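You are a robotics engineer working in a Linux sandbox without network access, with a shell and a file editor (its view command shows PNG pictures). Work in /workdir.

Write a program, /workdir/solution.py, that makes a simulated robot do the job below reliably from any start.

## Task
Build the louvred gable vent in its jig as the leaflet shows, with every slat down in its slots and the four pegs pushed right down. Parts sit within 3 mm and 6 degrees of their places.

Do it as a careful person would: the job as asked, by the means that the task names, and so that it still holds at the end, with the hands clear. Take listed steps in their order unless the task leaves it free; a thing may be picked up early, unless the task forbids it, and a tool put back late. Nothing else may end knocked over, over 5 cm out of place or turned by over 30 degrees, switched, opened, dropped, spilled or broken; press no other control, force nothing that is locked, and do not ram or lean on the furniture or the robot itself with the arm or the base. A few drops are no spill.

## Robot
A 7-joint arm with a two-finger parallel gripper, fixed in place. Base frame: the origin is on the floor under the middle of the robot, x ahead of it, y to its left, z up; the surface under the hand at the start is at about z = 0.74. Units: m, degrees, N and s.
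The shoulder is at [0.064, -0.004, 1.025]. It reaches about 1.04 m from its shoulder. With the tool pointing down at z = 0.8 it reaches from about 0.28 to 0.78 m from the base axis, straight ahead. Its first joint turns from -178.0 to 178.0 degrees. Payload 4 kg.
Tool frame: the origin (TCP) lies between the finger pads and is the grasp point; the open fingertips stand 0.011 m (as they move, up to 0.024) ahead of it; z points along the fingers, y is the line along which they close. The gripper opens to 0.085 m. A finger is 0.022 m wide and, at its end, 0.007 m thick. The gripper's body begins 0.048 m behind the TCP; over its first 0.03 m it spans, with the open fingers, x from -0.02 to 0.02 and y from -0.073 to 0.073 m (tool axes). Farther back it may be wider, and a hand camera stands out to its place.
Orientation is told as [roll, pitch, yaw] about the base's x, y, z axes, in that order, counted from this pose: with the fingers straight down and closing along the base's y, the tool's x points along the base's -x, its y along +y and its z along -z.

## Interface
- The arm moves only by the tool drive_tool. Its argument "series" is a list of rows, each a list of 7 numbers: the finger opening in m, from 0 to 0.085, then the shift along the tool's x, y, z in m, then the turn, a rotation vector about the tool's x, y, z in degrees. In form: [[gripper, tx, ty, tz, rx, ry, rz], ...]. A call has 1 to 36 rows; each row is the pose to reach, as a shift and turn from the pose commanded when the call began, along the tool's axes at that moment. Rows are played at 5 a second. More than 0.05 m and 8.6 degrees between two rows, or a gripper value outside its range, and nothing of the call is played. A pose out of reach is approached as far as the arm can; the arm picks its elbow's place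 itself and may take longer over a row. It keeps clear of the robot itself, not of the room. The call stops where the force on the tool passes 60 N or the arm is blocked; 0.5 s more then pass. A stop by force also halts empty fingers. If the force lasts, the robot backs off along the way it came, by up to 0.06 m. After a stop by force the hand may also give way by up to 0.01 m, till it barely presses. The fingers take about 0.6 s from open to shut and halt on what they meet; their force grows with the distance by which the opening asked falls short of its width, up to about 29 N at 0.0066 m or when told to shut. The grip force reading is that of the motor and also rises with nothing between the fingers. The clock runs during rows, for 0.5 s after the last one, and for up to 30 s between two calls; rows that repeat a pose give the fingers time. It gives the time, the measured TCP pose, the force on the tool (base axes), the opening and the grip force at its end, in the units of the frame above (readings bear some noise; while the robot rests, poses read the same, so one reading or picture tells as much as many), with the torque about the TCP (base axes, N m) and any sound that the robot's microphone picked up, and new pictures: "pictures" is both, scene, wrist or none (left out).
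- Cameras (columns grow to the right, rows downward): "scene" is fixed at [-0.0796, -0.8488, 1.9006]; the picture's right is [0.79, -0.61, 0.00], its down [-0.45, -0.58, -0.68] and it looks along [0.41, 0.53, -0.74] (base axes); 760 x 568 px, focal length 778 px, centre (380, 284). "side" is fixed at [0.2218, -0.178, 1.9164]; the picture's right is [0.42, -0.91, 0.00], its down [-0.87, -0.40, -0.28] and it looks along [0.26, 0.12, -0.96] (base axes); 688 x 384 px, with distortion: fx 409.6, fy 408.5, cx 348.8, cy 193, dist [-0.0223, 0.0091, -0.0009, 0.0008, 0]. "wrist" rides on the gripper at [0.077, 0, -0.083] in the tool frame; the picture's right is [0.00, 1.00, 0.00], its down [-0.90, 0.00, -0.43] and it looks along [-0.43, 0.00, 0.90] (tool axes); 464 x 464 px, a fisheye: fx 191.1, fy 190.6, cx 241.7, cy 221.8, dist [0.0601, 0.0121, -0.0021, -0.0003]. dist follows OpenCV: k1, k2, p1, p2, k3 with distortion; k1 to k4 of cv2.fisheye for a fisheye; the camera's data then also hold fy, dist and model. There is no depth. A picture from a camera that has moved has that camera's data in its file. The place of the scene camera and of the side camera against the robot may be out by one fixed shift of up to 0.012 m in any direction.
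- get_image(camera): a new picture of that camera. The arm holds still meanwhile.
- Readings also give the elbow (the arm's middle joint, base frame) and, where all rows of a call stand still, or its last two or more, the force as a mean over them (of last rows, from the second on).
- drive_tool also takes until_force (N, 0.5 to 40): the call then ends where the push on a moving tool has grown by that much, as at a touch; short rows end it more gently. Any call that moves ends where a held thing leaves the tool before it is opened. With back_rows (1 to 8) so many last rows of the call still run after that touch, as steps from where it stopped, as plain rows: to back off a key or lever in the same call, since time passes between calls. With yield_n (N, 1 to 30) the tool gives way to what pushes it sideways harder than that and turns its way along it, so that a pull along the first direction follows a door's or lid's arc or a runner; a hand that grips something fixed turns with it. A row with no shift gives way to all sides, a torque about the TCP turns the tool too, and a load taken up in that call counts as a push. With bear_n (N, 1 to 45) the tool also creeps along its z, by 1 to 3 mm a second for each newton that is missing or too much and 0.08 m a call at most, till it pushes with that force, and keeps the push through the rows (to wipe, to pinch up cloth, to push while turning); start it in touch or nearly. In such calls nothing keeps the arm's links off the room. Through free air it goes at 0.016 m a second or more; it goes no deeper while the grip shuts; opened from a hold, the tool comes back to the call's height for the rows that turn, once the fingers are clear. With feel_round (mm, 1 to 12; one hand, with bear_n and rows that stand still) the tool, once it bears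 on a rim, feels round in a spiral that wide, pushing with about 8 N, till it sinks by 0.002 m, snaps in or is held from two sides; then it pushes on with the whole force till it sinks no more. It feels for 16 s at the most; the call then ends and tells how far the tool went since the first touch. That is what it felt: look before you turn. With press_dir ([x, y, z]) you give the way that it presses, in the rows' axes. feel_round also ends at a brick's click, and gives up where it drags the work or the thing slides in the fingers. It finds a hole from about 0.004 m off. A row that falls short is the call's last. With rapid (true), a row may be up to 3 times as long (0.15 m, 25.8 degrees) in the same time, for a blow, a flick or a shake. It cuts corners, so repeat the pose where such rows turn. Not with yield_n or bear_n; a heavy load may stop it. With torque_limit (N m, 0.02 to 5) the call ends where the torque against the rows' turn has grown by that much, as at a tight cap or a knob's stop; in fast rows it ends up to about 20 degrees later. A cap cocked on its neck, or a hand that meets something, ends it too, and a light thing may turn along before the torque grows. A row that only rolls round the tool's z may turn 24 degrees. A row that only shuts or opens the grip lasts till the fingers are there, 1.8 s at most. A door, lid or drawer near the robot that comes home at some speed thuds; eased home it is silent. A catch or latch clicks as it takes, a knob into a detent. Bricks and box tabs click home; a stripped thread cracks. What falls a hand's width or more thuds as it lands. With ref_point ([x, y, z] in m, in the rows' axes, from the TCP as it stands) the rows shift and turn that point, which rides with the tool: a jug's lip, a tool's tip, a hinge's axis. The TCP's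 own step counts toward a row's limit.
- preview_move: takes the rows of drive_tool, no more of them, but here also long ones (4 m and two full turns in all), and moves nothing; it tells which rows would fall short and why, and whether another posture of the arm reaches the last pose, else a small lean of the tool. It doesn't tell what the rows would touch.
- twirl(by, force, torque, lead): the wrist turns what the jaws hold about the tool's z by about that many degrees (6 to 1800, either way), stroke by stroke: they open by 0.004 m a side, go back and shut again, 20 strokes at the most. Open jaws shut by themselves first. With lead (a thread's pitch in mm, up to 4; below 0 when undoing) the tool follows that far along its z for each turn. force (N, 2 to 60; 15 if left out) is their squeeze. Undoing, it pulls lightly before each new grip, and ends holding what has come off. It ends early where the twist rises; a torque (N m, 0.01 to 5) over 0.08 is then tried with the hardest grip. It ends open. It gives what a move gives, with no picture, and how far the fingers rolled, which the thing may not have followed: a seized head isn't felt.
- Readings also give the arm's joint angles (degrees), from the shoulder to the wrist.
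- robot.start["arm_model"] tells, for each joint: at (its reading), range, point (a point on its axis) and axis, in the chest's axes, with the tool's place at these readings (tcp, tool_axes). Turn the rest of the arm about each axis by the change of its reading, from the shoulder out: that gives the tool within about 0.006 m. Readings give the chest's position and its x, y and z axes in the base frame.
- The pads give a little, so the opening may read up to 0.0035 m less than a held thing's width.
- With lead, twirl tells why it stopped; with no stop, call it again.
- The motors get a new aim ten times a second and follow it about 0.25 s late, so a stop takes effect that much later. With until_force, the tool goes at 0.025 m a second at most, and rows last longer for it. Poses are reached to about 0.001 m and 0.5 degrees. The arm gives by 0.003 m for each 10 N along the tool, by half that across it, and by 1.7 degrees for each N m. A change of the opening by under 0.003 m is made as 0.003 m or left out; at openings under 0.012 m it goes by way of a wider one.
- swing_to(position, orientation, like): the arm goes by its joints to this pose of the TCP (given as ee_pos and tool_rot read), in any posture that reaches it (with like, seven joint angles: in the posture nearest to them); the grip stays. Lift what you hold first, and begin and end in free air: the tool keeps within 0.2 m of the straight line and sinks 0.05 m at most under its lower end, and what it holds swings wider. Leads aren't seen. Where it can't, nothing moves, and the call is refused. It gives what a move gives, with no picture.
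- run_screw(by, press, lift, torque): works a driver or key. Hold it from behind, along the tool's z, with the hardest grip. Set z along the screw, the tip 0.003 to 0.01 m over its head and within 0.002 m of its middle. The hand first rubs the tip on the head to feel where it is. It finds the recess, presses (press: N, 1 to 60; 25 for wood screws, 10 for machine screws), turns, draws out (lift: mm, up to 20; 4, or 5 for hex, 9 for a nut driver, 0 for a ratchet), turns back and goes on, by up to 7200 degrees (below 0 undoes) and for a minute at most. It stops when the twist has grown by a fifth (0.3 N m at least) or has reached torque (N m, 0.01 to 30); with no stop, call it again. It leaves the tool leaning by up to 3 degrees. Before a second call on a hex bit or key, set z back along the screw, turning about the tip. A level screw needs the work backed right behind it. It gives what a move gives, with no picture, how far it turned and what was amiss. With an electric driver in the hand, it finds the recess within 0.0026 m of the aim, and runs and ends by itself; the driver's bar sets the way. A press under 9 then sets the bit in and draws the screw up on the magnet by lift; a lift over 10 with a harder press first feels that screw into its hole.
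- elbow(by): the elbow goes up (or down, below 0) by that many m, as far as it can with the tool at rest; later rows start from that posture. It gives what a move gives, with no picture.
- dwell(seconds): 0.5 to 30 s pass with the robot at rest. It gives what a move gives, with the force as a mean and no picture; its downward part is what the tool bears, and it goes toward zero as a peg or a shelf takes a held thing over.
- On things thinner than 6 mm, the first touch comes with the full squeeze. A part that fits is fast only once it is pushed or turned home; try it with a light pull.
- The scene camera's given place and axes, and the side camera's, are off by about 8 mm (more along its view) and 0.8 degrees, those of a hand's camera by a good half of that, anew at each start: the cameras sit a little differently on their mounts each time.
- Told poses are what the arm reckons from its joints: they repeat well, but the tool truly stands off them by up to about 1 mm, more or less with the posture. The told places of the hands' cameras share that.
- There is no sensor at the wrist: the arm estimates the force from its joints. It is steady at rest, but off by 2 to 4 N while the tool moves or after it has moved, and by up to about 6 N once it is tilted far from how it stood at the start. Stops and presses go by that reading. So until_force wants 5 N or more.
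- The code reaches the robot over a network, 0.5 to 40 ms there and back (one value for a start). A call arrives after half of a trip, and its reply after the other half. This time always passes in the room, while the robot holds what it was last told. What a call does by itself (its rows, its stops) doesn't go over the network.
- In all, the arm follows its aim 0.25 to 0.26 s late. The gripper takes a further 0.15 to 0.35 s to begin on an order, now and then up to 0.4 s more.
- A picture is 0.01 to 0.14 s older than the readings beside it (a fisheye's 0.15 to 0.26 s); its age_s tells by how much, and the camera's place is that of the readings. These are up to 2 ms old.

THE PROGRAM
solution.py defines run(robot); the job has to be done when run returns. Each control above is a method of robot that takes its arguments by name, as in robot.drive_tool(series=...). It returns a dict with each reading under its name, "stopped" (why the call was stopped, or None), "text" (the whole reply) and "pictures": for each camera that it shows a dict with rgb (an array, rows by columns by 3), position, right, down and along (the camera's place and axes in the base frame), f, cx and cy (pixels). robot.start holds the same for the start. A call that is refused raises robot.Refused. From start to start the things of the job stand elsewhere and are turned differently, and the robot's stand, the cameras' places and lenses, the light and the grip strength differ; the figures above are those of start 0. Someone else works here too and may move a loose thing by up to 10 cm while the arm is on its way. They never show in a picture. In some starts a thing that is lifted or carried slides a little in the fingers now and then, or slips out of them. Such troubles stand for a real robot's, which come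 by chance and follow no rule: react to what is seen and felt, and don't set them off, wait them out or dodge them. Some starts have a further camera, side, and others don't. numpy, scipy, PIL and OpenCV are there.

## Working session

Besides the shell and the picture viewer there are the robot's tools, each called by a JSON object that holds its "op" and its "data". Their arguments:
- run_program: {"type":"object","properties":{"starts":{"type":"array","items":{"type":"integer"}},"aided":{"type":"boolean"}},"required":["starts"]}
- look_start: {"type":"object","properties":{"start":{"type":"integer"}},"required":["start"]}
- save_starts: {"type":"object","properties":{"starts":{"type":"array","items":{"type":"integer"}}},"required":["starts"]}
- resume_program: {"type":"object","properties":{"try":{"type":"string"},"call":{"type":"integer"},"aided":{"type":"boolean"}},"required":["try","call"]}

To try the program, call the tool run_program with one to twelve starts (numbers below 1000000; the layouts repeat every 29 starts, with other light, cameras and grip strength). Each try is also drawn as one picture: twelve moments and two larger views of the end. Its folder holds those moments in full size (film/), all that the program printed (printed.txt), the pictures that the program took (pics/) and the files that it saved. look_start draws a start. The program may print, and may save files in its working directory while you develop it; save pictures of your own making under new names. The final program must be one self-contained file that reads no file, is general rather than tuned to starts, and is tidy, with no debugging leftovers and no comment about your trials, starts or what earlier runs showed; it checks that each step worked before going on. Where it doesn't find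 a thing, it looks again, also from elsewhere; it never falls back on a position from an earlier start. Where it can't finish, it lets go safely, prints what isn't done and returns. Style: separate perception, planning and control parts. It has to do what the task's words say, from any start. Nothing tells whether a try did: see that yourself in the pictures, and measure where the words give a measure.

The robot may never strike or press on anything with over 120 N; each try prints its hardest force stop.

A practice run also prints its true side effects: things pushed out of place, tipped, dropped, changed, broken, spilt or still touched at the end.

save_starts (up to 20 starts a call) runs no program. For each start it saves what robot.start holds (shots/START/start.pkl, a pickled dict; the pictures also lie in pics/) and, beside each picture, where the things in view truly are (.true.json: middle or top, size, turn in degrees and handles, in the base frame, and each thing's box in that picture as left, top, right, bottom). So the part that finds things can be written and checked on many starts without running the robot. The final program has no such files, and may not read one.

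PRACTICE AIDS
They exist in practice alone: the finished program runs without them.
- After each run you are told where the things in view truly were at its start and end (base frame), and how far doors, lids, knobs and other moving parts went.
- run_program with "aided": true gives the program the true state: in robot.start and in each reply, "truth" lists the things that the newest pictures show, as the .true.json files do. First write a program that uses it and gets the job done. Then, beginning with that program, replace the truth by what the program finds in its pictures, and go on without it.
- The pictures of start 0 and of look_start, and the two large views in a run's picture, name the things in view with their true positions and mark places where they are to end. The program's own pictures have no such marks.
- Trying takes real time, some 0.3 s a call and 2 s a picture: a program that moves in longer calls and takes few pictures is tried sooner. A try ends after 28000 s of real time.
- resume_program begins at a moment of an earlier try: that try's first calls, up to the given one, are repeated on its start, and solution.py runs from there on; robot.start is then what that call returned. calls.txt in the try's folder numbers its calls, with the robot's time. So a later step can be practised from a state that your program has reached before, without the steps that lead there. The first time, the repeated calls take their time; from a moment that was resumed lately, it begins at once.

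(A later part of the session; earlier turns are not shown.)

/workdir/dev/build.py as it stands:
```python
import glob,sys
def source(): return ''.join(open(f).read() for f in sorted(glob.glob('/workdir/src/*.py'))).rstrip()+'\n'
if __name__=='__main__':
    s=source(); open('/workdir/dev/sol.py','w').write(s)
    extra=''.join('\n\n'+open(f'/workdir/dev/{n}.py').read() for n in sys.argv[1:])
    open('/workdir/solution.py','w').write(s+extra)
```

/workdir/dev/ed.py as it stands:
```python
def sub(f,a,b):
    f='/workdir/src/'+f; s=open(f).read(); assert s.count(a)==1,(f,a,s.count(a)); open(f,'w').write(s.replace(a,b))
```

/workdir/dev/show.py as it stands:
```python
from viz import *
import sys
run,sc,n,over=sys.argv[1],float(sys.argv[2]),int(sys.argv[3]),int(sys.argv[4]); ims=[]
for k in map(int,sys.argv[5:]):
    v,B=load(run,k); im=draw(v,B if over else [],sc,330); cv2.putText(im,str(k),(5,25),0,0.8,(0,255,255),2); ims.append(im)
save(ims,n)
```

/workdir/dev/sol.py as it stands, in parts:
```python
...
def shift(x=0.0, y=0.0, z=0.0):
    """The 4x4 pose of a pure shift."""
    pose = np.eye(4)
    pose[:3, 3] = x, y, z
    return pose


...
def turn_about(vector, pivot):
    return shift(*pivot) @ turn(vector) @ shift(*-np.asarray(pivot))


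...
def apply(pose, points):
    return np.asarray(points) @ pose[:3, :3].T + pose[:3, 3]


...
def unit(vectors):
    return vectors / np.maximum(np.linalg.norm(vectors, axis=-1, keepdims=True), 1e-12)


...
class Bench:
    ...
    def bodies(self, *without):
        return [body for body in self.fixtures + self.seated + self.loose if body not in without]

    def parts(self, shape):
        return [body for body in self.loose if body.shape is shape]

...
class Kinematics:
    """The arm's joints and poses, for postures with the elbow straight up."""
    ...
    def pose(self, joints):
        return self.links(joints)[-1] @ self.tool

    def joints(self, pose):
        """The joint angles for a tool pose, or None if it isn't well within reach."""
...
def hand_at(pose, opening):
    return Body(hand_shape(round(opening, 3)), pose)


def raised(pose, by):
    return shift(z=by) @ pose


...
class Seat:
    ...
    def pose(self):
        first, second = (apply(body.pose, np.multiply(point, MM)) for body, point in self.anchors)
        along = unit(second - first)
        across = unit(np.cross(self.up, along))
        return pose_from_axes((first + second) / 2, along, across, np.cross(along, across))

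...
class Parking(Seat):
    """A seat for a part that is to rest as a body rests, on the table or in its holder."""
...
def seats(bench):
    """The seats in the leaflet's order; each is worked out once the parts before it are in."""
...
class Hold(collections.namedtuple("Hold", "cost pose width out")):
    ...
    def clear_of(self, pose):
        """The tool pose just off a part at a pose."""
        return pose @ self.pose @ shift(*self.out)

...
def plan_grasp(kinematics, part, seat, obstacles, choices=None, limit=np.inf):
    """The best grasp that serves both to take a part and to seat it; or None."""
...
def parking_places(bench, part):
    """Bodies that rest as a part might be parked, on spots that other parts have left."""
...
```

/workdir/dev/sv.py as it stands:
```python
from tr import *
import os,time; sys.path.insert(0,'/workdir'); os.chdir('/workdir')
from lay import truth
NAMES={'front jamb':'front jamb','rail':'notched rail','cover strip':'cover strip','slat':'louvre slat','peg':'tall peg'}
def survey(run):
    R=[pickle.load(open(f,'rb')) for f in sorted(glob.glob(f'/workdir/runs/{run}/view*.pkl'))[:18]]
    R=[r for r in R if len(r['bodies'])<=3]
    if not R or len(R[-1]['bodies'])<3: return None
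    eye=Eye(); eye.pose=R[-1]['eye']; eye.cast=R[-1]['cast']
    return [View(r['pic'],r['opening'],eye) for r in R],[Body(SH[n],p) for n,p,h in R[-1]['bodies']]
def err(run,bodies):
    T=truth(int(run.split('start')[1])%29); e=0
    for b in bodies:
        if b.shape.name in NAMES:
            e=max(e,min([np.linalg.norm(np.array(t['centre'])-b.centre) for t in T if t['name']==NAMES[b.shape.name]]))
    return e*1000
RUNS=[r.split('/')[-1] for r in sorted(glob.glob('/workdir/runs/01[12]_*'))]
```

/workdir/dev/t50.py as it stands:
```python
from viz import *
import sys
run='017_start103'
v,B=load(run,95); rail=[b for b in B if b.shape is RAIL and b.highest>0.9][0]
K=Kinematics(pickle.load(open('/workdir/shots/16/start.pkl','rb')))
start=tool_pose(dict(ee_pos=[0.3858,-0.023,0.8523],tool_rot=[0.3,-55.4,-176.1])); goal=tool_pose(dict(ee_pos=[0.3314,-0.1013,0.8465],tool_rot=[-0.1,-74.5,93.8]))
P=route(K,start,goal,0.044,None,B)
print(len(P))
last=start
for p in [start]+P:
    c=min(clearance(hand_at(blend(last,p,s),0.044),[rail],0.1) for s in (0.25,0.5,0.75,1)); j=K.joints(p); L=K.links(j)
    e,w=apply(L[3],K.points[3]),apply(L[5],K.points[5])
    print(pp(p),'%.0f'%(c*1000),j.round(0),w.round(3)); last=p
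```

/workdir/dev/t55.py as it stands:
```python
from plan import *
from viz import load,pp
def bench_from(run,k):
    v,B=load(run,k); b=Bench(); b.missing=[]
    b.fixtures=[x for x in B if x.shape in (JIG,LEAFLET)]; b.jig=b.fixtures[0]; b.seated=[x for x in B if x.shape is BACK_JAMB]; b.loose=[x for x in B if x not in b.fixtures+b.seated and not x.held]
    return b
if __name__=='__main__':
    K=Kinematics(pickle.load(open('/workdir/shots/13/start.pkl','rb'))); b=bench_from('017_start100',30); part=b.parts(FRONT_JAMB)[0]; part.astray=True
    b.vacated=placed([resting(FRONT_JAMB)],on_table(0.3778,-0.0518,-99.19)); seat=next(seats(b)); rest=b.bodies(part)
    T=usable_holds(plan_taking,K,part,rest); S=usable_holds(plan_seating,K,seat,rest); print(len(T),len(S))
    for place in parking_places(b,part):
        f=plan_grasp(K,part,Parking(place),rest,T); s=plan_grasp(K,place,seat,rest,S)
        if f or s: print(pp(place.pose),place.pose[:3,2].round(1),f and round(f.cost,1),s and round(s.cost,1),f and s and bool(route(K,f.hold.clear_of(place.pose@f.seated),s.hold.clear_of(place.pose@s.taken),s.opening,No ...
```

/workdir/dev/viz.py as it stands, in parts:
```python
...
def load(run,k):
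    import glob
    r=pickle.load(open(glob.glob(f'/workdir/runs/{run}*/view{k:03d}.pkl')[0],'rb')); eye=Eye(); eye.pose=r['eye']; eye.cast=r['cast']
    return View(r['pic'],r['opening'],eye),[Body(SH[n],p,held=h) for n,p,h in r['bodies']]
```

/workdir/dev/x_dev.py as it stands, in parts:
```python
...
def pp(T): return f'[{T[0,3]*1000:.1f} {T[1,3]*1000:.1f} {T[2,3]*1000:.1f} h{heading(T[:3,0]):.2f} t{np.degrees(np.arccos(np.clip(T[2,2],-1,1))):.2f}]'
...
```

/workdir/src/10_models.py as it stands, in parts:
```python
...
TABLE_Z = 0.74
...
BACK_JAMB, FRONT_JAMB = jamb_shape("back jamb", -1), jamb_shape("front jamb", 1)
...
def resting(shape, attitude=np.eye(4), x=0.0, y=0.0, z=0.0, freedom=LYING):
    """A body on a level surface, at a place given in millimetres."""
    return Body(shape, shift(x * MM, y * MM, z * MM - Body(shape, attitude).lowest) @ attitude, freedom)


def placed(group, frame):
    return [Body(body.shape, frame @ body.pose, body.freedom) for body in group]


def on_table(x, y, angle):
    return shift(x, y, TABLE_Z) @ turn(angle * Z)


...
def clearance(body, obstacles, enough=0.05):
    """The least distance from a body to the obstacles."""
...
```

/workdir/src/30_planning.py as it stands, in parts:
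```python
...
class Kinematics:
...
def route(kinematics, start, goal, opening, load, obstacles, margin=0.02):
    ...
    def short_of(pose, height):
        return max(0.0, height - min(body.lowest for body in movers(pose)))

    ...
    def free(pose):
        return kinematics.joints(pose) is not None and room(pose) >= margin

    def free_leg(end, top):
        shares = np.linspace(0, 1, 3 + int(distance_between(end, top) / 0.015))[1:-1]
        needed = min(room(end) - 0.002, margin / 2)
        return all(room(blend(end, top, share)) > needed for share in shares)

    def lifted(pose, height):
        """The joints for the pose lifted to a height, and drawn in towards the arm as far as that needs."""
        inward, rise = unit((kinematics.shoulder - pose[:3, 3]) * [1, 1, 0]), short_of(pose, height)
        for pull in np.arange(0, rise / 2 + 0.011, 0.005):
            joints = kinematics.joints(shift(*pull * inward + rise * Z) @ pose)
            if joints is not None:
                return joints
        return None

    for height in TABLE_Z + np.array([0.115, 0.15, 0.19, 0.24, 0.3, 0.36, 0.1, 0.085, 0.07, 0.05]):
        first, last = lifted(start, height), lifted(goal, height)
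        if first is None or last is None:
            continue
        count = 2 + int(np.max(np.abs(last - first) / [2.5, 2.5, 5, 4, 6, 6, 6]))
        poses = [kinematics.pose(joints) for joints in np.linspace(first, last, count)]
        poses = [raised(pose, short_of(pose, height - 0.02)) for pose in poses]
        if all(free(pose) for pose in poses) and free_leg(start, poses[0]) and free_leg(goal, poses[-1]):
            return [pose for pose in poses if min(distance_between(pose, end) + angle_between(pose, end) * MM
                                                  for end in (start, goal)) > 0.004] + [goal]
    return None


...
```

```bash
cd /workdir/dev; cat > t56.py <<'EOF'
from t55 import *
K=Kinematics(pickle.load(open('/workdir/shots/13/start.pkl','rb'))); b=bench_from('017_start100',30); part=b.parts(FRONT_JAMB)[0]; part.astray=True
b.vacated=placed([resting(FRONT_JAMB)],on_table(0.3778,-0.0518,-99.19)); seat=next(seats(b)); rest=b.bodies(part)
for place in parking_places(b,part)[:3]:
    f=plan_grasp(K,part,Parking(place),rest); s=plan_grasp(K,place,seat,rest)
    if not(f and s): continue
    A,B=f.hold.clear_of(place.pose@f.seated),s.hold.clear_of(place.pose@s.taken)
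    print(pp(A),K.joints(A).round(),pp(B),K.joints(B).round())
    for h in (0.24,0.3,0.36):
        J=[]
        for p in (A,B):
            rise=TABLE_Z+h-hand_at(p,0.044).lowest; J.append(K.joints(raised(p,rise)))
        print(h,[j if j is None else j.round() for j in J])
        if all(j is not None for j in J):
            P=[K.pose(j) for j in np.linspace(*J,12)]; P=[raised(p,max(0,TABLE_Z+h-0.02-hand_at(p,0.044).lowest)) for p in P]
            print([(K.joints(p) is not None,round(clearance(hand_at(p,0.044),rest+[place])*1000)) for p in P])
print(K.limits)
EOF
OMP_NUM_THREADS=1 python3 t56.py
```

```text
[365.9 -125.6 912.0 h-99.19 t110.00] [-58.  51.   0.  98. -38.  94. -20.] [389.7 22.0 912.0 h80.81 t110.00] [39. 51.  0. 98. 39. 94. 20.]
0.24 [array([-58.,  36.,   0.,  95., -41., 108., -32.]), array([ 39.,  36.,   0.,  95.,  41., 108.,  32.])]
[(True, 28), (True, -12), (True, -13), (True, -17), (True, -32), (True, -34), (True, -34), (True, -32), (True, -17), (True, -13), (True, -9), (True, 28)]
0.3 [None, None]
0.36 [None, None]
[389.7 22.0 912.0 h80.81 t110.00] [39. 51.  0. 98. 39. 94. 20.] [365.9 -125.6 912.0 h-99.19 t110.00] [-58.  51.   0.  98. -38.  94. -20.]
0.24 [array([ 39.,  36.,   0.,  95.,  41., 108.,  32.]), array([-58.,  36.,   0.,  95., -41., 108., -32.])]
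[(True, 28), (True, -12), (True, -13), (True, -17), (True, -32), (True, -34), (True, -34), (True, -32), (True, -17), (True, -13), (True, -9), (True, 28)]
0.3 [None, None]
0.36 [None, None]
[421.6 -112.5 895.6 h-54.19 t120.00] [-33.  59.   0.  67. -20. 110. -18.] [334.2 8.6 840.0 h125.81 t105.00] [ 68.  63.   0. 137.  64.  65. -18.]
0.24 [None, array([ 68.,  19.,   0., 136.,  55.,  89.,  21.])]
0.3 [None, array([ 68.,   9.,   0., 131.,  55.,  98.,  33.])]
0.36 [None, array([ 68.,   2.,   0., 124.,  58., 105.,  45.])]
[[-175.  175.]
 [-126.  126.]
 [-175.  175.]
 [   2.  145.]
 [-175.  175.]
 [-117.  117.]
 [-175.  175.]]
```

```bash
cd /workdir/dev; python3 - <<'EOF'
from ed import sub
sub('30_planning.py','''        """The joints for the pose lifted to a height, and drawn in towards the arm as far as that needs."""
        inward, rise = unit((kinematics.shoulder - pose[:3, 3]) * [1, 1, 0]), short_of(pose, height)
        for pull in np.arange(0, rise / 2 + 0.011, 0.005):
            joints = kinematics.joints(shift(*pull * inward + rise * Z) @ pose)
            if joints is not None:
                return joints
        return None
''','''        """The joints for the pose lifted to a height; drawn in, or else swung downwards, if that needs it."""
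        inward = unit((kinematics.shoulder - pose[:3, 3]) * [1, 1, 0])
        for base in pose, turn_about(np.degrees(np.cross(Z, pose[:3, 2])), apply(pose, -0.2 * Z)) @ pose:
            rise = short_of(base, height)
            for pull in np.arange(0, rise / 2 + 0.011, 0.005):
                joints = kinematics.joints(shift(*pull * inward + rise * Z) @ base)
                if joints is not None and free_leg(pose, kinematics.pose(joints)):
                    return joints
        return None
''')
sub('30_planning.py','''        if all(free(pose) for pose in poses) and free_leg(start, poses[0]) and free_leg(goal, poses[-1]):
''','''        if all(free(pose) for pose in poses):
''')
EOF
sed -n '/^def route/,/^def fingers_at/p' ../src/30_planning.py; python3 build.py x_dev x_fall x_drop; time OMP_NUM_THREADS=1 python3 t55.py | awk '{print $NF}' | sort | uniq -c; OMP_NUM_THREADS=1 python3 t50.py | awk '{print $6}' | tr '\n' ' '
```

```text
def route(kinematics, start, goal, opening, load, obstacles, margin=0.02):
    """Tool poses that lead up from the start, over everything, and down to the goal; or None."""
    def movers(pose):
        return [hand_at(pose, opening)] + ([Body(load.shape, pose @ load.pose)] if load else [])

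    def short_of(pose, height):
        return max(0.0, height - min(body.lowest for body in movers(pose)))

    def room(pose):
        return min(clearance(body, obstacles, margin) for body in movers(pose))

    def free(pose):
        return kinematics.joints(pose) is not None and room(pose) >= margin

    def free_leg(end, top):
        shares = np.linspace(0, 1, 3 + int(distance_between(end, top) / 0.015))[1:-1]
        needed = min(room(end) - 0.002, margin / 2)
        return all(room(blend(end, top, share)) > needed for share in shares)

    def lifted(pose, height):
        """The joints for the pose lifted to a height; drawn in, or else swung downwards, if that needs it."""
        inward = unit((kinematics.shoulder - pose[:3, 3]) * [1, 1, 0])
        for base in pose, turn_about(np.degrees(np.cross(Z, pose[:3, 2])), apply(pose, -0.2 * Z)) @ pose:
            rise = short_of(base, height)
            for pull in np.arange(0, rise / 2 + 0.011, 0.005):
                joints = kinematics.joints(shift(*pull * inward + rise * Z) @ base)
                if joints is not None and free_leg(pose, kinematics.pose(joints)):
                    return joints
        return None

    for height in TABLE_Z + np.array([0.115, 0.15, 0.19, 0.24, 0.3, 0.36, 0.1, 0.085, 0.07, 0.05]):
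        first, last = lifted(start, height), lifted(goal, height)
        if first is None or last is None:
            continue
        count = 2 + int(np.max(np.abs(last - first) / [2.5, 2.5, 5, 4, 6, 6, 6]))
        poses = [kinematics.pose(joints) for joints in np.linspace(first, last, count)]
        poses = [raised(pose, short_of(pose, height - 0.02)) for pose in poses]
        if all(free(pose) for pose in poses):
            return [pose for pose in poses if min(distance_between(pose, end) + angle_between(pose, end) * MM
                                                  for end in (start, goal)) > 0.004] + [goal]
    return None


def fingers_at(point, pitch, opening, corner=0.0):
      1 224
      8 False
     12 None
     16 True
 24 59 100 100 100 100 88 75 64 55 49 46 42 37 35 35 38 43 49 55 62 70 78 86 95 18 
real	0m12.372s
user	0m12.228s
sys	0m0.080s
```

```bash
cd /workdir/dev; export OMP_NUM_THREADS=1; python3 plan.py | grep -E "FAIL|PUSH|PARK|[VAPQ*] |[1-9][0-9]s$"; time timeout 480 python3 t33.py | cut -c1-150
```

```text
6 0.5 0.3 0.3 0.3 0.3 0.3 0.0 1.7 0.0 0.2 PUSH60/o85/l25 0.2 0.5s 0.5s 0.5s 0.5s 5s
8 0.5 0.3 0.3 0.3 0.3 0.3 0.5s 1.7 PARK:rail:2.2:t1 0.2 0.2 1.1 0.5s 0.5s 0.5s 0.5s 12s
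19 0.0 0.3 0.3 0.5 0.7 0.9 0.8 1.7 0.0 0.5 PUSH160/o85/l45 0.2 0.9s 0.5s 0.5s 0.5s 6s
26 0.0 0.3 0.3 0.3 0.5 0.7 0.6 1.7 0.0 0.2 PUSH80/o85/l25 0.2 0.7s 0.5s 0.5s 0.5s 5s
100/018 front z 12 park c3.3 w50 lean30/60 s0  | seat c1.0 w24 lean60/30 s0  8s
100/041 cover z 16 park c2.6 w15 lean35/55 s0  | seat c0.4 w32 lean75/15 s0  8s
100/048 peg   z  6 push c3.2 o0 l60 lean0 | park c4.8 w12 lean5/5 s0  | seat c2.8 w12 lean50/40 s10  20s
101/018 front z 12 park c2.7 w50 lean40/50 s0  | seat c0.0 w24 lean70/20 s0  9s
101/046 rail  z 25 park c2.6 w50 lean13/70 s0  | seat c1.9 w24 lean75/15 s0  9s
102/018 front z 12 park c5.1 w50 lean40/50 s0  | seat c0.0 w24 lean70/20 s0  20s
102/039 rail  z 12 park c2.0 w50 lean35/55 s0  | seat c1.9 w24 lean75/15 s0  10s
102/060 peg   z 18 NONE 6s
103/034 rail  z 24 park c2.8 w50 lean48/55 s0  | seat c2.2 w24 lean75/15 s0  11s
104/018 front z 18 park c3.4 w50 lean29/65 s0  | seat c0.0 w24 lean70/20 s0  6s
104/032 slat  z 55 seat c0.0 w8 lean35/45 s0  0s
104/060 peg   z 12 seat c7.2 w12 lean24/75 s42  2s
105/018 front z 12 park c3.1 w50 lean40/50 s0  | seat c0.0 w24 lean70/20 s0  6s
107/018 front z 12 park c3.2 w50 lean40/50 s0  | seat c0.0 w24 lean70/20 s0  7s
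107/032 slat  z 10 seat c3.7 w56 lean11/45 s10  0s
107/046 rail  z 12 park c2.3 w50 lean40/50 s0  | seat c1.9 w24 lean75/15 s0  16s
108/025 slat  z  4 push c2.4 o26 l120 lean0 | seat c3.0 w56 lean0/45 s10  8s
108/039 rail  z 53 NONE 7s
108/060 peg   z 61 seat c0.5 w12 lean27/0 s10  0s
109/018 front z 12 park c3.6 w50 lean20/70 s0  | seat c1.9 w24 lean55/35 s0  8s
109/032 slat  z  4 push c1.2 o26 l60 lean0 | seat c4.1 w56 lean15/47 s10  9s
109/054 peg   z  6 seat c5.2 w12 lean15/75 s30  1s
110/018 front z 12 park c3.1 w50 lean35/55 s0  | seat c0.0 w24 lean70/20 s0  8s
110/039 rail  z 55 park c3.3 w50 lean42/65 s0  | seat c1.9 w24 lean75/15 s0  38s
110/046 rail  z 12 push c2.7 o20 l120 lean0 | park c3.6 w50 lean45/45 s0  | seat c1.9 w24 lean75/15 s0  34s
110/053 cover z 16 park c2.2 w15 lean40/50 s0  | seat c0.4 w32 lean75/15 s0  6s
110/060 peg   z 18 NONE 7s
real	2m15.069s
user	4m24.061s
sys	0m0.128s
```

```bash
cd /workdir/runs; grep -E "^c(6[0-9]|7[0-9]|8[0-9]|9[0-5]|2[45][0-9]|26[0-9]) " 017_start101/notes.txt | cut -c1-170; sed -n '254,256p' 017_start101/trace.txt | sed 's/joints allow.*chest axes[^;]*;*//' | cut -c1-420;  grep -E "^c(6[0-9]|7[0-9]|8[0-6]|4[12][0-9]|43[0-9]|44[0-7]) " 017_start102/notes.txt | cut -c1-170; cd ../dev; python3 show.py 017_start101 1 3 1 27 28 29
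```

```text
c60 v24   held 0.0501 [0.5 -0.2 0.1 | 0.04 -0.08 0.13]
c60 v24 PARK [506.0 144.7 904.0 h136.34 t90.00] [506.0 144.7 904.0 | -101.72 40.75 101.72]
c62 v25   aim 0.928 [-0.2 0.6 -0.0 | 0.04 -0.03 -0.25] bite 20.1
c64 v26   aim 0.922 [0.0 -0.0 -0.0 | 0.08 0.00 0.00] bite 20
c65 v26   down -0.101 [-0.9, -0.8, -0.2]
c67 v26   interim move 9.46
c67 v26 front jamb front jamb [506.0 144.7 904.0 h136.34 t90.00] cost 0 hold [-8.0 0.0 20.8 | 177.27 -0.00 31.26] 0.044 0
c72 v27   confirm front jamb 1 0.715 NO
c72 v27 TROUBLE it is not where it was | None
c76 v28   confirm rail 1 0.793 [0.2 -0.2 -0.0 | -0.00 -0.00 -0.04]
c76 v28   confirm front jamb 1 0.882 [0.0 1.7 0.2 | -0.12 -0.00 -0.00]
c76 v28 front jamb front jamb [504.7 143.6 904.0 h74.55 t90.00] cost 0 hold [-8.0 0.0 20.8 | 177.27 -0.00 31.26] 0.044 0
c80 v29   confirm front jamb 1 0.722 NO
c84 v30   held 0.0241 [0.6 -0.1 -0.4 | 0.04 0.30 0.06]
c87 v31   aim 0.934 [-0.0 -0.0 0.5 | 0.06 0.10 0.02] bite 30
c89 v32   aim 0.96 [-0.0 0.0 0.1 | 0.03 0.08 -0.02] bite 30.2
c92 v32   down 0.668 [-0.6, -2.1, 2.7]
c95 v33   seated 0.89 [-0.2 0.2 0.3 | -0.14 -0.08 0.06]
c95 v33 == after drop front jamb 28.7
c95 v33 slat 1 slat [218.9 665.7 775.9 h-156.07 t0.02] cost 0.3 hold [0.0 0.0 31.7 | 180.00 0.00 0.00] 0.022 0
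c241 v67   confirm slat 2 0.972 [-0.1 0.0 -0.0 | -0.00 -0.00 0.00]
c245 v68   held 0.056 [0.1 0.2 0.0 | 0.00 -0.00 -0.07]
c245 v68 PARK [390.2 255.2 812.0 h1.34 t90.00] [390.2 255.2 812.0 | 1.05 -90.00 1.05]
c248 v69   aim 0.864 [0.1 0.1 -0.1 | 0.00 0.21 0.03] bite 7.14
c250 v70   aim 0.81 [-0.0 0.0 -0.0 | 0.00 0.10 0.03] bite 7.16
c251 v70   down 0.165 [-3.3, -2.4, 3.5]
c253 v70   interim move 4
c253 v70 slat 6 slat [390.2 255.2 812.0 h1.34 t90.00] cost 0.8 hold [-8.1 0.0 34.2 | 177.27 -0.00 31.26] 0.028 0
c255 v70 TROUBLE the arm was stopped on its way | None
c260 v72   confirm slat 2 0.908 [-0.2 -1.1 1.1 | -0.74 -0.00 -0.00]
c260 v72 slat 6 slat [389.1 254.1 811.8 h-95.18 t90.00] cost 0.8 hold [-8.1 0.0 34.2 | 177.27 -0.00 31.26] 0.028 0
c264 v73   confirm slat 1 0.468 NO
c268 v74   held 0.0081 [-0.7 0.0 0.5 | 0.00 0.19 -0.00]
254 drive_tool {'series': ([0.028, 0.0, 0.0, 0.0, 0.0, 0.0, 0.0], 3)} -> clock: 657.7; ee_pos: [0.3903, 0.1973, 0.8369]; tool_rot: [1.3, -75.0, 90.1]; force: [-3.4, -0.9, 3.9]; mean force: [-3.36, -0.94, 3.85]; ft_torque: [-0.61, -0.39, -0.52]; opening: 0.0277; grip_force: 0.1; joint angles: [-11.6, 60.7, 7.1, 122.1, -74.3, 80.2, 4.0]; elbow: [0.4191, -0.079, 1.2298]; 
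255 drive_tool {'series': ([0.028, -0.0662, 0.261, -0.232, -136.6174, 13.4013, -55.9236], 31)} -> clock: 662.8; ee_pos: [0.081, 0.0859, 0.9626]; tool_rot: [5.8, -59.3, -174.5]; force: [-1.7, 2.6, 0.3]; ft_torque: [-0.46, -0.24, 0.63]; opening: 0.0277; grip_force: 0.1; joint angles: [20.4, 26.1, -8.1, 129.0, -11.5, 83.2, -13.1]; elbow: [0.2341, 0.0591, 1.4029]; out of reach, approached as far as the arm can: row 23 (r
256 drive_tool {'series': ([0.028, 0.1523, -0.0831, -0.1357, -15.8514, 58.4133, -33.3068], 16)} -> clock: 666.6; ee_pos: [0.2576, 0.2007, 0.8962]; tool_rot: [-0.1, -0.1, -134.4]; force: [-1.1, -2.4, -3.5]; ft_torque: [0.37, -0.29, 0.18]; opening: 0.028; grip_force: 0.0; joint angles: [30.7, 10.7, -16.5, 127.7, 4.4, 42.2, -4.7]; elbow: [0.129, 0.0339, 1.4391]; 
c60 v24   held 0.05 [0.0 -0.4 -0.1 | -0.01 0.12 0.04]
c60 v24 PARK [320.4 -270.0 904.0 h7.39 t90.00] [320.4 -270.0 904.0 | 5.81 -89.86 5.81]
c62 v25   aim 0.94 [0.1 0.3 -0.0 | -0.04 0.00 0.19] bite 19.7
c64 v26   aim 0.923 [-0.0 -0.0 -0.0 | -0.03 0.01 -0.03] bite 19.7
c65 v26   down 0.942 [-0.6, 0.0, 0.8]
c67 v26   interim move 12
c67 v26 front jamb front jamb [320.4 -270.0 904.0 h7.39 t90.00] cost 0.00996 hold [8.0 -0.0 20.8 | 0.00 -160.00 -0.00] 0.044 0
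c71 v27   confirm front jamb 1 0.922 [0.0 -0.4 -0.1 | 0.25 0.00 0.00]
c75 v28   held 0.024 [-0.5 0.2 0.6 | -0.08 0.04 -0.11]
c78 v29   aim 0.971 [0.1 0.0 -0.1 | -0.07 0.06 0.06] bite 30.4
c80 v30   aim 0.971 [-0.0 -0.0 0.2 | -0.01 -0.05 -0.00] bite 30.5
c83 v30   down -0.287 [0.3, 0.9, -1.0]
c86 v31   seated 0.978 [0.3 0.5 -0.3 | -0.28 0.09 -0.03]
c86 v31 == after drop front jamb 29.8
c86 v31 slat 1 slat [582.7 69.2 776.0 h24.44 t0.02] cost 0.3 hold [0.0 0.0 31.7 | 180.00 0.00 0.00] 0.022 0
c410 v121   confirm peg 1 0.918 [0.0 -0.6 0.3 | -0.29 0.00 0.00]
c413 v122   confirm peg 2 0.933 [0.0 0.0 0.1 | 0.01 0.00 0.00]
c417 v123   held 0.012 [-0.3 -0.0 0.1 | 0.00 -0.08 0.00]
c417 v123 PARK [523.9 -406.8 746.0 h34.13 t90.00] [523.9 -406.8 746.0 | 26.73 -87.09 26.73]
c419 v124   aim 0.714 [0.0 -0.1 -0.2 | -0.03 0.01 -0.00] bite 10.7
c421 v125   aim 0.612 [0.0 -0.1 -0.0 | -0.03 0.01 -0.00] bite 10.7
c422 v125   down -0.138 [-0.1, 1.6, 0.3]
c424 v125   interim move 19.9
c424 v125 peg 1 peg [523.9 -406.8 746.0 h34.13 t90.00] cost 2.7 hold [18.0 0.0 44.4 | 171.67 0.00 -54.13] 0.032 0.01
c427 v126   confirm peg 1 0.896 [0.0 0.6 0.3 | -0.77 -0.00 -0.00]
c430 v127   confirm peg 2 0.897 [0.0 0.2 -0.1 | 0.53 -0.00 -0.00]
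c434 v128   held 0.012 [-0.5 -0.0 -0.7 | 0.00 -0.04 0.00]
c436 v129   aim 0.669 [0.2 -0.2 -0.2 | -0.04 -0.02 -0.00] bite 10.3
c438 v130   aim 0.556 [0.3 -0.1 -0.2 | -0.02 -0.02 -0.00] bite 10.5
c441 v130   down 9.46 [-0.8, 0.5, 0.0]
c447 v130   pressed -0.00519
c447 v130 == after drop peg 1 25.9
c447 v130 peg 2 peg [342.9 59.3 790.6 h-77.68 t0.77] cost 0.5 hold [0.0 0.0 48.7 | 180.00 0.00 0.00] 0.032 0.01
```

View /workdir/v/a.png

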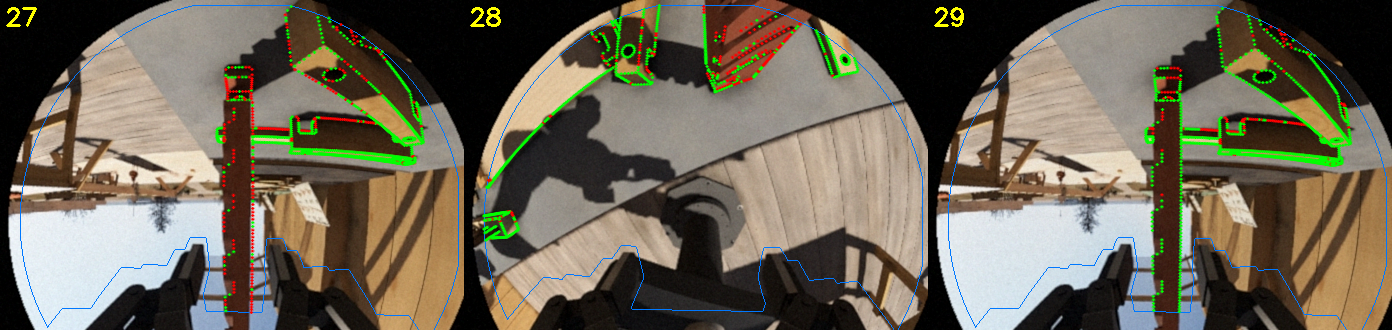

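```bash
cd /workdir/dev; python3 build.py x_dev x_fall x_drop; rm -rf src_v3; cp -r ../src src_v3; cat > rep.sh <<'EOF'
cd /workdir/runs; for d in $1*; do echo "== $d $(cat $d/printed.txt)"; grep -E "TROUBLE|PUSH|PARK|end |find_part|DROPPED|Trace" $d/notes.txt | grep -v "for practice" | sed 's/ last .*//; s/; the commanded.*//; s/\(PARK [^]]*\]\).*/\1/' | cut -c1-130 | head -${2:-30}; done
EOF
```

```text
(no output)
```

{"op": "run_program", "data": {"starts": [100,103,104,107,109,110], "aided": true}}

```text
start 100: the program ran to its end; ended at 256 s after 87 calls; force stops 0; side effects: none; picture: runs/018_start100/film.png
truly, at the start (base frame, m): front jamb middle [0.378, -0.052, 0.765], turned -99.0 degrees; louvre slat middle [0.677, 0.424, 0.776], turned -118.0 degrees; louvre slat middle [0.66, 0.392, 0.776], turned -118.0 degrees; louvre slat middle [0.644, 0.36, 0.776], turned -118.0 degrees; louvre slat middle [0.627, 0.328, 0.776], turned -118.0 degrees; louvre slat middle [0.61, 0.296, 0.776], turned -118.0 degrees; louvre slat middle [0.593, 0.265, 0.776], turned -118.0 degrees; notched rail middle [0.547, -0.25, 0.765], turned -15.0 degrees; notched rail middle [0.502, -0.327, 0.765], turned 6.0 degrees; cover strip middle [0.459, -0.398, 0.747], turned -1.0 degrees; cover strip middle [0.482, -0.501, 0.747], turned 1.0 degrees; tall peg middle [0.426, 0.319, 0.79], turned -116.0 degrees; tall peg middle [0.41, 0.287, 0.79], turned -116.0 degrees; tall peg middle [0.395, 0.254, 0.79], turned -116.0 degrees; tall peg middle [0.379, 0.222, 0.79], turned -116.0 degrees; narrow peg block middle [0.402, 0.27, 0.756], turned -116.0 degrees
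truly, at the end (base frame, m): front jamb middle [0.377, -0.051, 0.904], turned 146.0 degrees; louvre slat middle [0.677, 0.424, 0.776], turned -118.0 degrees; louvre slat middle [0.66, 0.392, 0.776], turned -118.0 degrees; louvre slat middle [0.644, 0.36, 0.776], turned -118.0 degrees; louvre slat middle [0.627, 0.328, 0.776], turned -118.0 degrees; louvre slat middle [0.61, 0.296, 0.776], turned -118.0 degrees; louvre slat middle [0.593, 0.265, 0.776], turned -118.0 degrees; notched rail middle [0.547, -0.25, 0.765], turned -15.0 degrees; notched rail middle [0.502, -0.327, 0.765], turned 6.0 degrees; cover strip middle [0.459, -0.398, 0.747], turned -1.0 degrees; cover strip middle [0.482, -0.501, 0.747], turned 1.0 degrees; tall peg middle [0.426, 0.319, 0.79], turned -116.0 degrees; tall peg middle [0.41, 0.287, 0.79], turned -116.0 degrees; tall peg middle [0.395, 0.254, 0.79], turned -116.0 degrees; tall peg middle [0.379, 0.222, 0.79], turned -116.0 degrees; back jamb middle [0.612, -0.03, 0.777], turned -90.0 degrees
AttributeError: 'int' object has no attribute 'min'

start 103: the program ran to its end; ended at 1372 s after 566 calls; force stops 0; side effects: none; picture: runs/018_start103/film.png
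truly, at the start (base frame, m): front jamb middle [0.326, -0.026, 0.765], turned 94.0 degrees; louvre slat middle [0.618, 0.452, 0.776], turned -94.0 degrees; louvre slat middle [0.616, 0.416, 0.776], turned -94.0 degrees; louvre slat middle [0.614, 0.38, 0.776], turned -94.0 degrees; louvre slat middle [0.611, 0.344, 0.776], turned -94.0 degrees; louvre slat middle [0.609, 0.308, 0.776], turned -94.0 degrees; louvre slat middle [0.607, 0.272, 0.776], turned -94.0 degrees; notched rail middle [0.506, -0.222, 0.765], turned 8.0 degrees; notched rail middle [0.476, -0.29, 0.765], turned 1.0 degrees; cover strip middle [0.532, -0.352, 0.747], turned 0.0 degrees; cover strip middle [0.469, -0.458, 0.747], turned 178.0 degrees; tall peg middle [0.417, 0.378, 0.79], turned -89.0 degrees; tall peg middle [0.418, 0.342, 0.79], turned -89.0 degrees; tall peg middle [0.418, 0.306, 0.79], turned -89.0 degrees; tall peg middle [0.419, 0.27, 0.79], turned -89.0 degrees; back jamb middle [0.612, 0.02, 0.777], turned -90.0 degrees
truly, at the end (base frame, m): front jamb middle [0.459, 0.02, 0.777], turned -90.0 degrees; louvre slat middle [0.536, -0.071, 0.777], turned 90.0 degrees; louvre slat middle [0.536, -0.033, 0.777], turned -90.0 degrees; louvre slat middle [0.536, 0.005, 0.777], turned -90.0 degrees; louvre slat middle [0.536, 0.043, 0.777], turned -90.0 degrees; louvre slat middle [0.536, 0.081, 0.777], turned -90.0 degrees; louvre slat middle [0.536, 0.119, 0.777], turned -90.0 degrees; notched rail middle [0.536, 0.16, 0.777], turned 0.0 degrees; notched rail middle [0.536, -0.12, 0.777], turned 0.0 degrees; cover strip middle [0.613, 0.021, 0.81], turned 90.0 degrees; cover strip middle [0.459, 0.021, 0.81], turned -90.0 degrees; tall peg middle [0.459, 0.16, 0.795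], turned 108.0 degrees; tall peg middle [0.458, -0.12, 0.795], turned 89.0 degrees; tall peg middle [0.613, 0.16, 0.795], turned 95.0 degrees; tall peg middle [0.613, -0.12, 0.795], turned 83.0 degrees; narrow peg block middle [0.418, 0.324, 0.756], turned -88.0 degrees

start 104: the program ran to its end; ended at 250 s after 85 calls; force stops 0; side effects: none; picture: runs/018_start104/film.png
truly, at the start (base frame, m): front jamb middle [0.427, 0.273, 0.765], turned -38.0 degrees; louvre slat middle [0.251, 0.696, 0.776], turned -46.0 degrees; louvre slat middle [0.276, 0.67, 0.776], turned -46.0 degrees; louvre slat middle [0.301, 0.644, 0.776], turned -46.0 degrees; louvre slat middle [0.326, 0.618, 0.776], turned -46.0 degrees; louvre slat middle [0.351, 0.592, 0.776], turned -46.0 degrees; louvre slat middle [0.376, 0.567, 0.776], turned -46.0 degrees; notched rail middle [0.679, 0.241, 0.765], turned 50.0 degrees; notched rail middle [0.712, 0.184, 0.765], turned 42.0 degrees; cover strip middle [0.734, 0.13, 0.747], turned 45.0 degrees; cover strip middle [0.853, 0.055, 0.747], turned 42.0 degrees; tall peg middle [0.15, 0.533, 0.79], turned -37.0 degrees; tall peg middle [0.179, 0.511, 0.79], turned -37.0 degrees; tall peg middle [0.208, 0.49, 0.79], turned -37.0 degrees; tall peg middle [0.236, 0.468, 0.79], turned -37.0 degrees; narrow peg block middle [0.193, 0.501, 0.756], turned -37.0 degrees
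truly, at the end (base frame, m): front jamb middle [0.362, 0.322, 0.904], turned -128.0 degrees; louvre slat middle [0.251, 0.696, 0.776], turned -46.0 degrees; louvre slat middle [0.276, 0.67, 0.776], turned -46.0 degrees; louvre slat middle [0.301, 0.644, 0.776], turned -46.0 degrees; louvre slat middle [0.326, 0.618, 0.776], turned -46.0 degrees; louvre slat middle [0.351, 0.592, 0.776], turned -46.0 degrees; louvre slat middle [0.376, 0.567, 0.776], turned -46.0 degrees; notched rail middle [0.679, 0.241, 0.765], turned 50.0 degrees; notched rail middle [0.712, 0.184, 0.765], turned 42.0 degrees; cover strip middle [0.734, 0.13, 0.747], turned 45.0 degrees; cover strip middle [0.853, 0.055, 0.747], turned 42.0 degrees; tall peg middle [0.15, 0.533, 0.79], turned -37.0 degrees; tall peg middle [0.179, 0.511, 0.79], turned -37.0 degrees; tall peg middle [0.208, 0.49, 0.79], turned -37.0 degrees; tall peg middle [0.236, 0.468, 0.79], turned -37.0 degrees; narrow peg block middle [0.193, 0.501, 0.756], turned -37.0 degrees
AttributeError: 'int' object has no attribute 'min'

start 107: the program ran to its end; ended at 1153 s after 499 calls; force stops 0; side effects: none; picture: runs/018_start107/film.png
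truly, at the start (base frame, m): front jamb middle [0.356, 0.174, 0.765], turned 133.0 degrees; louvre slat middle [0.149, 0.61, 0.776], turned -11.0 degrees; louvre slat middle [0.184, 0.603, 0.776], turned -11.0 degrees; louvre slat middle [0.219, 0.596, 0.776], turned -11.0 degrees; louvre slat middle [0.255, 0.59, 0.776], turned -11.0 degrees; louvre slat middle [0.29, 0.583, 0.776], turned -11.0 degrees; louvre slat middle [0.325, 0.576, 0.776], turned -11.0 degrees; notched rail middle [0.685, 0.216, 0.765], turned 41.0 degrees; notched rail middle [0.744, 0.129, 0.765], turned 41.0 degrees; cover strip middle [0.719, 0.031, 0.747], turned 45.0 degrees; cover strip middle [0.885, 0.035, 0.747], turned 45.0 degrees; tall peg middle [0.142, 0.413, 0.79], turned -47.0 degrees; tall peg middle [0.166, 0.387, 0.79], turned -47.0 degrees; tall peg middle [0.191, 0.36, 0.79], turned -47.0 degrees; tall peg middle [0.216, 0.334, 0.79], turned -47.0 degrees; narrow peg block middle [0.179, 0.373, 0.756], turned -47.0 degrees
truly, at the end (base frame, m): front jamb middle [0.451, 0.268, 0.777], turned -45.0 degrees; louvre slat middle [0.571, 0.259, 0.777], turned -45.0 degrees; louvre slat middle [0.544, 0.285, 0.777], turned -45.0 degrees; louvre slat middle [0.517, 0.312, 0.777], turned -45.0 degrees; louvre slat middle [0.49, 0.339, 0.777], turned -45.0 degrees; louvre slat middle [0.463, 0.366, 0.777], turned -45.0 degrees; louvre slat middle [0.436, 0.392, 0.777], turned -45.0 degrees; notched rail middle [0.407, 0.421, 0.777], turned 45.0 degrees; notched rail middle [0.605, 0.223, 0.777], turned 45.0 degrees; cover strip middle [0.561, 0.377, 0.81], turned 135.0 degrees; cover strip middle [0.452, 0.268, 0.81], turned -45.0 degrees; tall peg middle [0.659,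 0.277, 0.794], turned 59.0 degrees; tall peg middle [0.461, 0.476, 0.795], turned -37.0 degrees; tall peg middle [0.551, 0.169, 0.795], turned -34.0 degrees; tall peg middle [0.353, 0.367, 0.795], turned -35.0 degrees; narrow peg block middle [0.179, 0.374, 0.756], turned -47.0 degrees

start 109: the program ran to its end; ended at 1285 s after 543 calls; force stops 0; side effects: vent jamb was dropped, not set down; vent strip was dropped, not set down; vent rail was dropped, not set down; picture: runs/018_start109/film.png
truly, at the start (base frame, m): front jamb middle [0.369, -0.039, 0.765], turned 95.0 degrees; louvre slat middle [0.686, 0.421, 0.776], turned -94.0 degrees; louvre slat middle [0.684, 0.385, 0.776], turned -94.0 degrees; louvre slat middle [0.681, 0.349, 0.776], turned -94.0 degrees; louvre slat middle [0.678, 0.313, 0.776], turned -94.0 degrees; louvre slat middle [0.675, 0.277, 0.776], turned -94.0 degrees; louvre slat middle [0.673, 0.241, 0.776], turned -94.0 degrees; notched rail middle [0.401, -0.252, 0.765], turned -11.0 degrees; notched rail middle [0.476, -0.337, 0.765], turned -4.0 degrees; cover strip middle [0.506, -0.392, 0.747], turned 0.0 degrees; cover strip middle [0.596, -0.551, 0.747], turned -4.0 degrees; tall peg middle [0.54, 0.332, 0.79], turned -129.0 degrees; tall peg middle [0.517, 0.304, 0.79], turned -129.0 degrees; tall peg middle [0.495, 0.276, 0.79], turned -129.0 degrees; tall peg middle [0.472, 0.248, 0.79], turned -129.0 degrees; back jamb middle [0.612, -0.03, 0.777], turned -90.0 degrees
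truly, at the end (base frame, m): front jamb middle [0.458, -0.03, 0.777], turned -90.0 degrees; louvre slat middle [0.536, -0.121, 0.777], turned -90.0 degrees; louvre slat middle [0.536, -0.083, 0.777], turned -90.0 degrees; louvre slat middle [0.536, -0.045, 0.777], turned 90.0 degrees; louvre slat middle [0.536, 0.069, 0.777], turned -90.0 degrees; louvre slat middle [0.536, 0.031, 0.777], turned -90.0 degrees; louvre slat middle [0.536, -0.007, 0.777], turned -90.0 degrees; notched rail middle [0.535, 0.11, 0.777], turned -180.0 degrees; notched rail middle [0.536, -0.17, 0.777], turned 0.0 degrees; cover strip middle [0.612, -0.03, 0.81], turned 90.0 degrees; cover strip middle [0.458, -0.03, 0.81], turned 90.0 degrees; tall peg middle [0.612, -0.17, 0.795], turned -116.0 degrees; tall peg middle [0.612, 0.11, 0.795], turned -118.0 degrees; tall peg middle [0.459, -0.17, 0.795], turned -104.0 degrees; tall peg middle [0.458, 0.11, 0.795], turned -117.0 degrees; narrow peg block middle [0.506, 0.29, 0.756], turned -129.0 degrees

start 110: the program ran to its end; ended at 1218 s after 465 calls; force stops 4, the hardest at 66 N; side effects: vent jamb was pushed out of place; picture: runs/018_start110/film.png
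truly, at the start (base frame, m): front jamb middle [0.225, 0.372, 0.765], turned 133.0 degrees; louvre slat middle [0.283, 0.658, 0.776], turned -67.0 degrees; louvre slat middle [0.297, 0.625, 0.776], turned -67.0 degrees; louvre slat middle [0.311, 0.592, 0.776], turned -67.0 degrees; louvre slat middle [0.325, 0.559, 0.776], turned -67.0 degrees; louvre slat middle [0.338, 0.526, 0.776], turned -67.0 degrees; louvre slat middle [0.352, 0.492, 0.776], turned -67.0 degrees; notched rail middle [0.485, 0.175, 0.765], turned -56.0 degrees; notched rail middle [0.733, 0.193, 0.765], turned 23.0 degrees; cover strip middle [0.762, 0.079, 0.747], turned 44.0 degrees; cover strip middle [0.823, -0.005, 0.747], turned -141.0 degrees; tall peg middle [0.19, 0.505, 0.79], turned -52.0 degrees; tall peg middle [0.213, 0.476, 0.79], turned -52.0 degrees; tall peg middle [0.235, 0.448, 0.79], turned -52.0 degrees; tall peg middle [0.257, 0.42, 0.79], turned -52.0 degrees; back jamb middle [0.595, 0.412, 0.777], turned -45.0 degrees
truly, at the end (base frame, m): front jamb middle [0.388, 0.376, 0.789], turned -12.0 degrees; louvre slat middle [0.493, 0.434, 0.788], turned -10.0 degrees; louvre slat middle [0.456, 0.441, 0.79], turned -11.0 degrees; louvre slat middle [0.419, 0.449, 0.792], turned -11.0 degrees; louvre slat middle [0.382, 0.457, 0.795], turned -11.0 degrees; louvre slat middle [0.345, 0.465, 0.797], turned -11.0 degrees; louvre slat middle [0.308, 0.473, 0.8], turned 168.0 degrees; notched rail middle [0.258, 0.322, 0.807], turned -103.0 degrees; notched rail middle [0.541, 0.422, 0.79], turned 78.0 degrees; cover strip middle [0.762, 0.079, 0.747], turned 44.0 degrees; cover strip middle [0.823, -0.005, 0.747], turned -141.0 degrees; tall peg middle [0.191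, 0.506, 0.791], turned -47.0 degrees; tall peg middle [0.215, 0.48, 0.791], turned -46.0 degrees; tall peg middle [0.241, 0.454, 0.79], turned -45.0 degrees; tall peg middle [0.263, 0.425, 0.791], turned -62.0 degrees; narrow peg block middle [0.228, 0.467, 0.756], turned -46.0 degrees
Not done: rail 2 and all steps after it, because the arm was stopped on its way.
```

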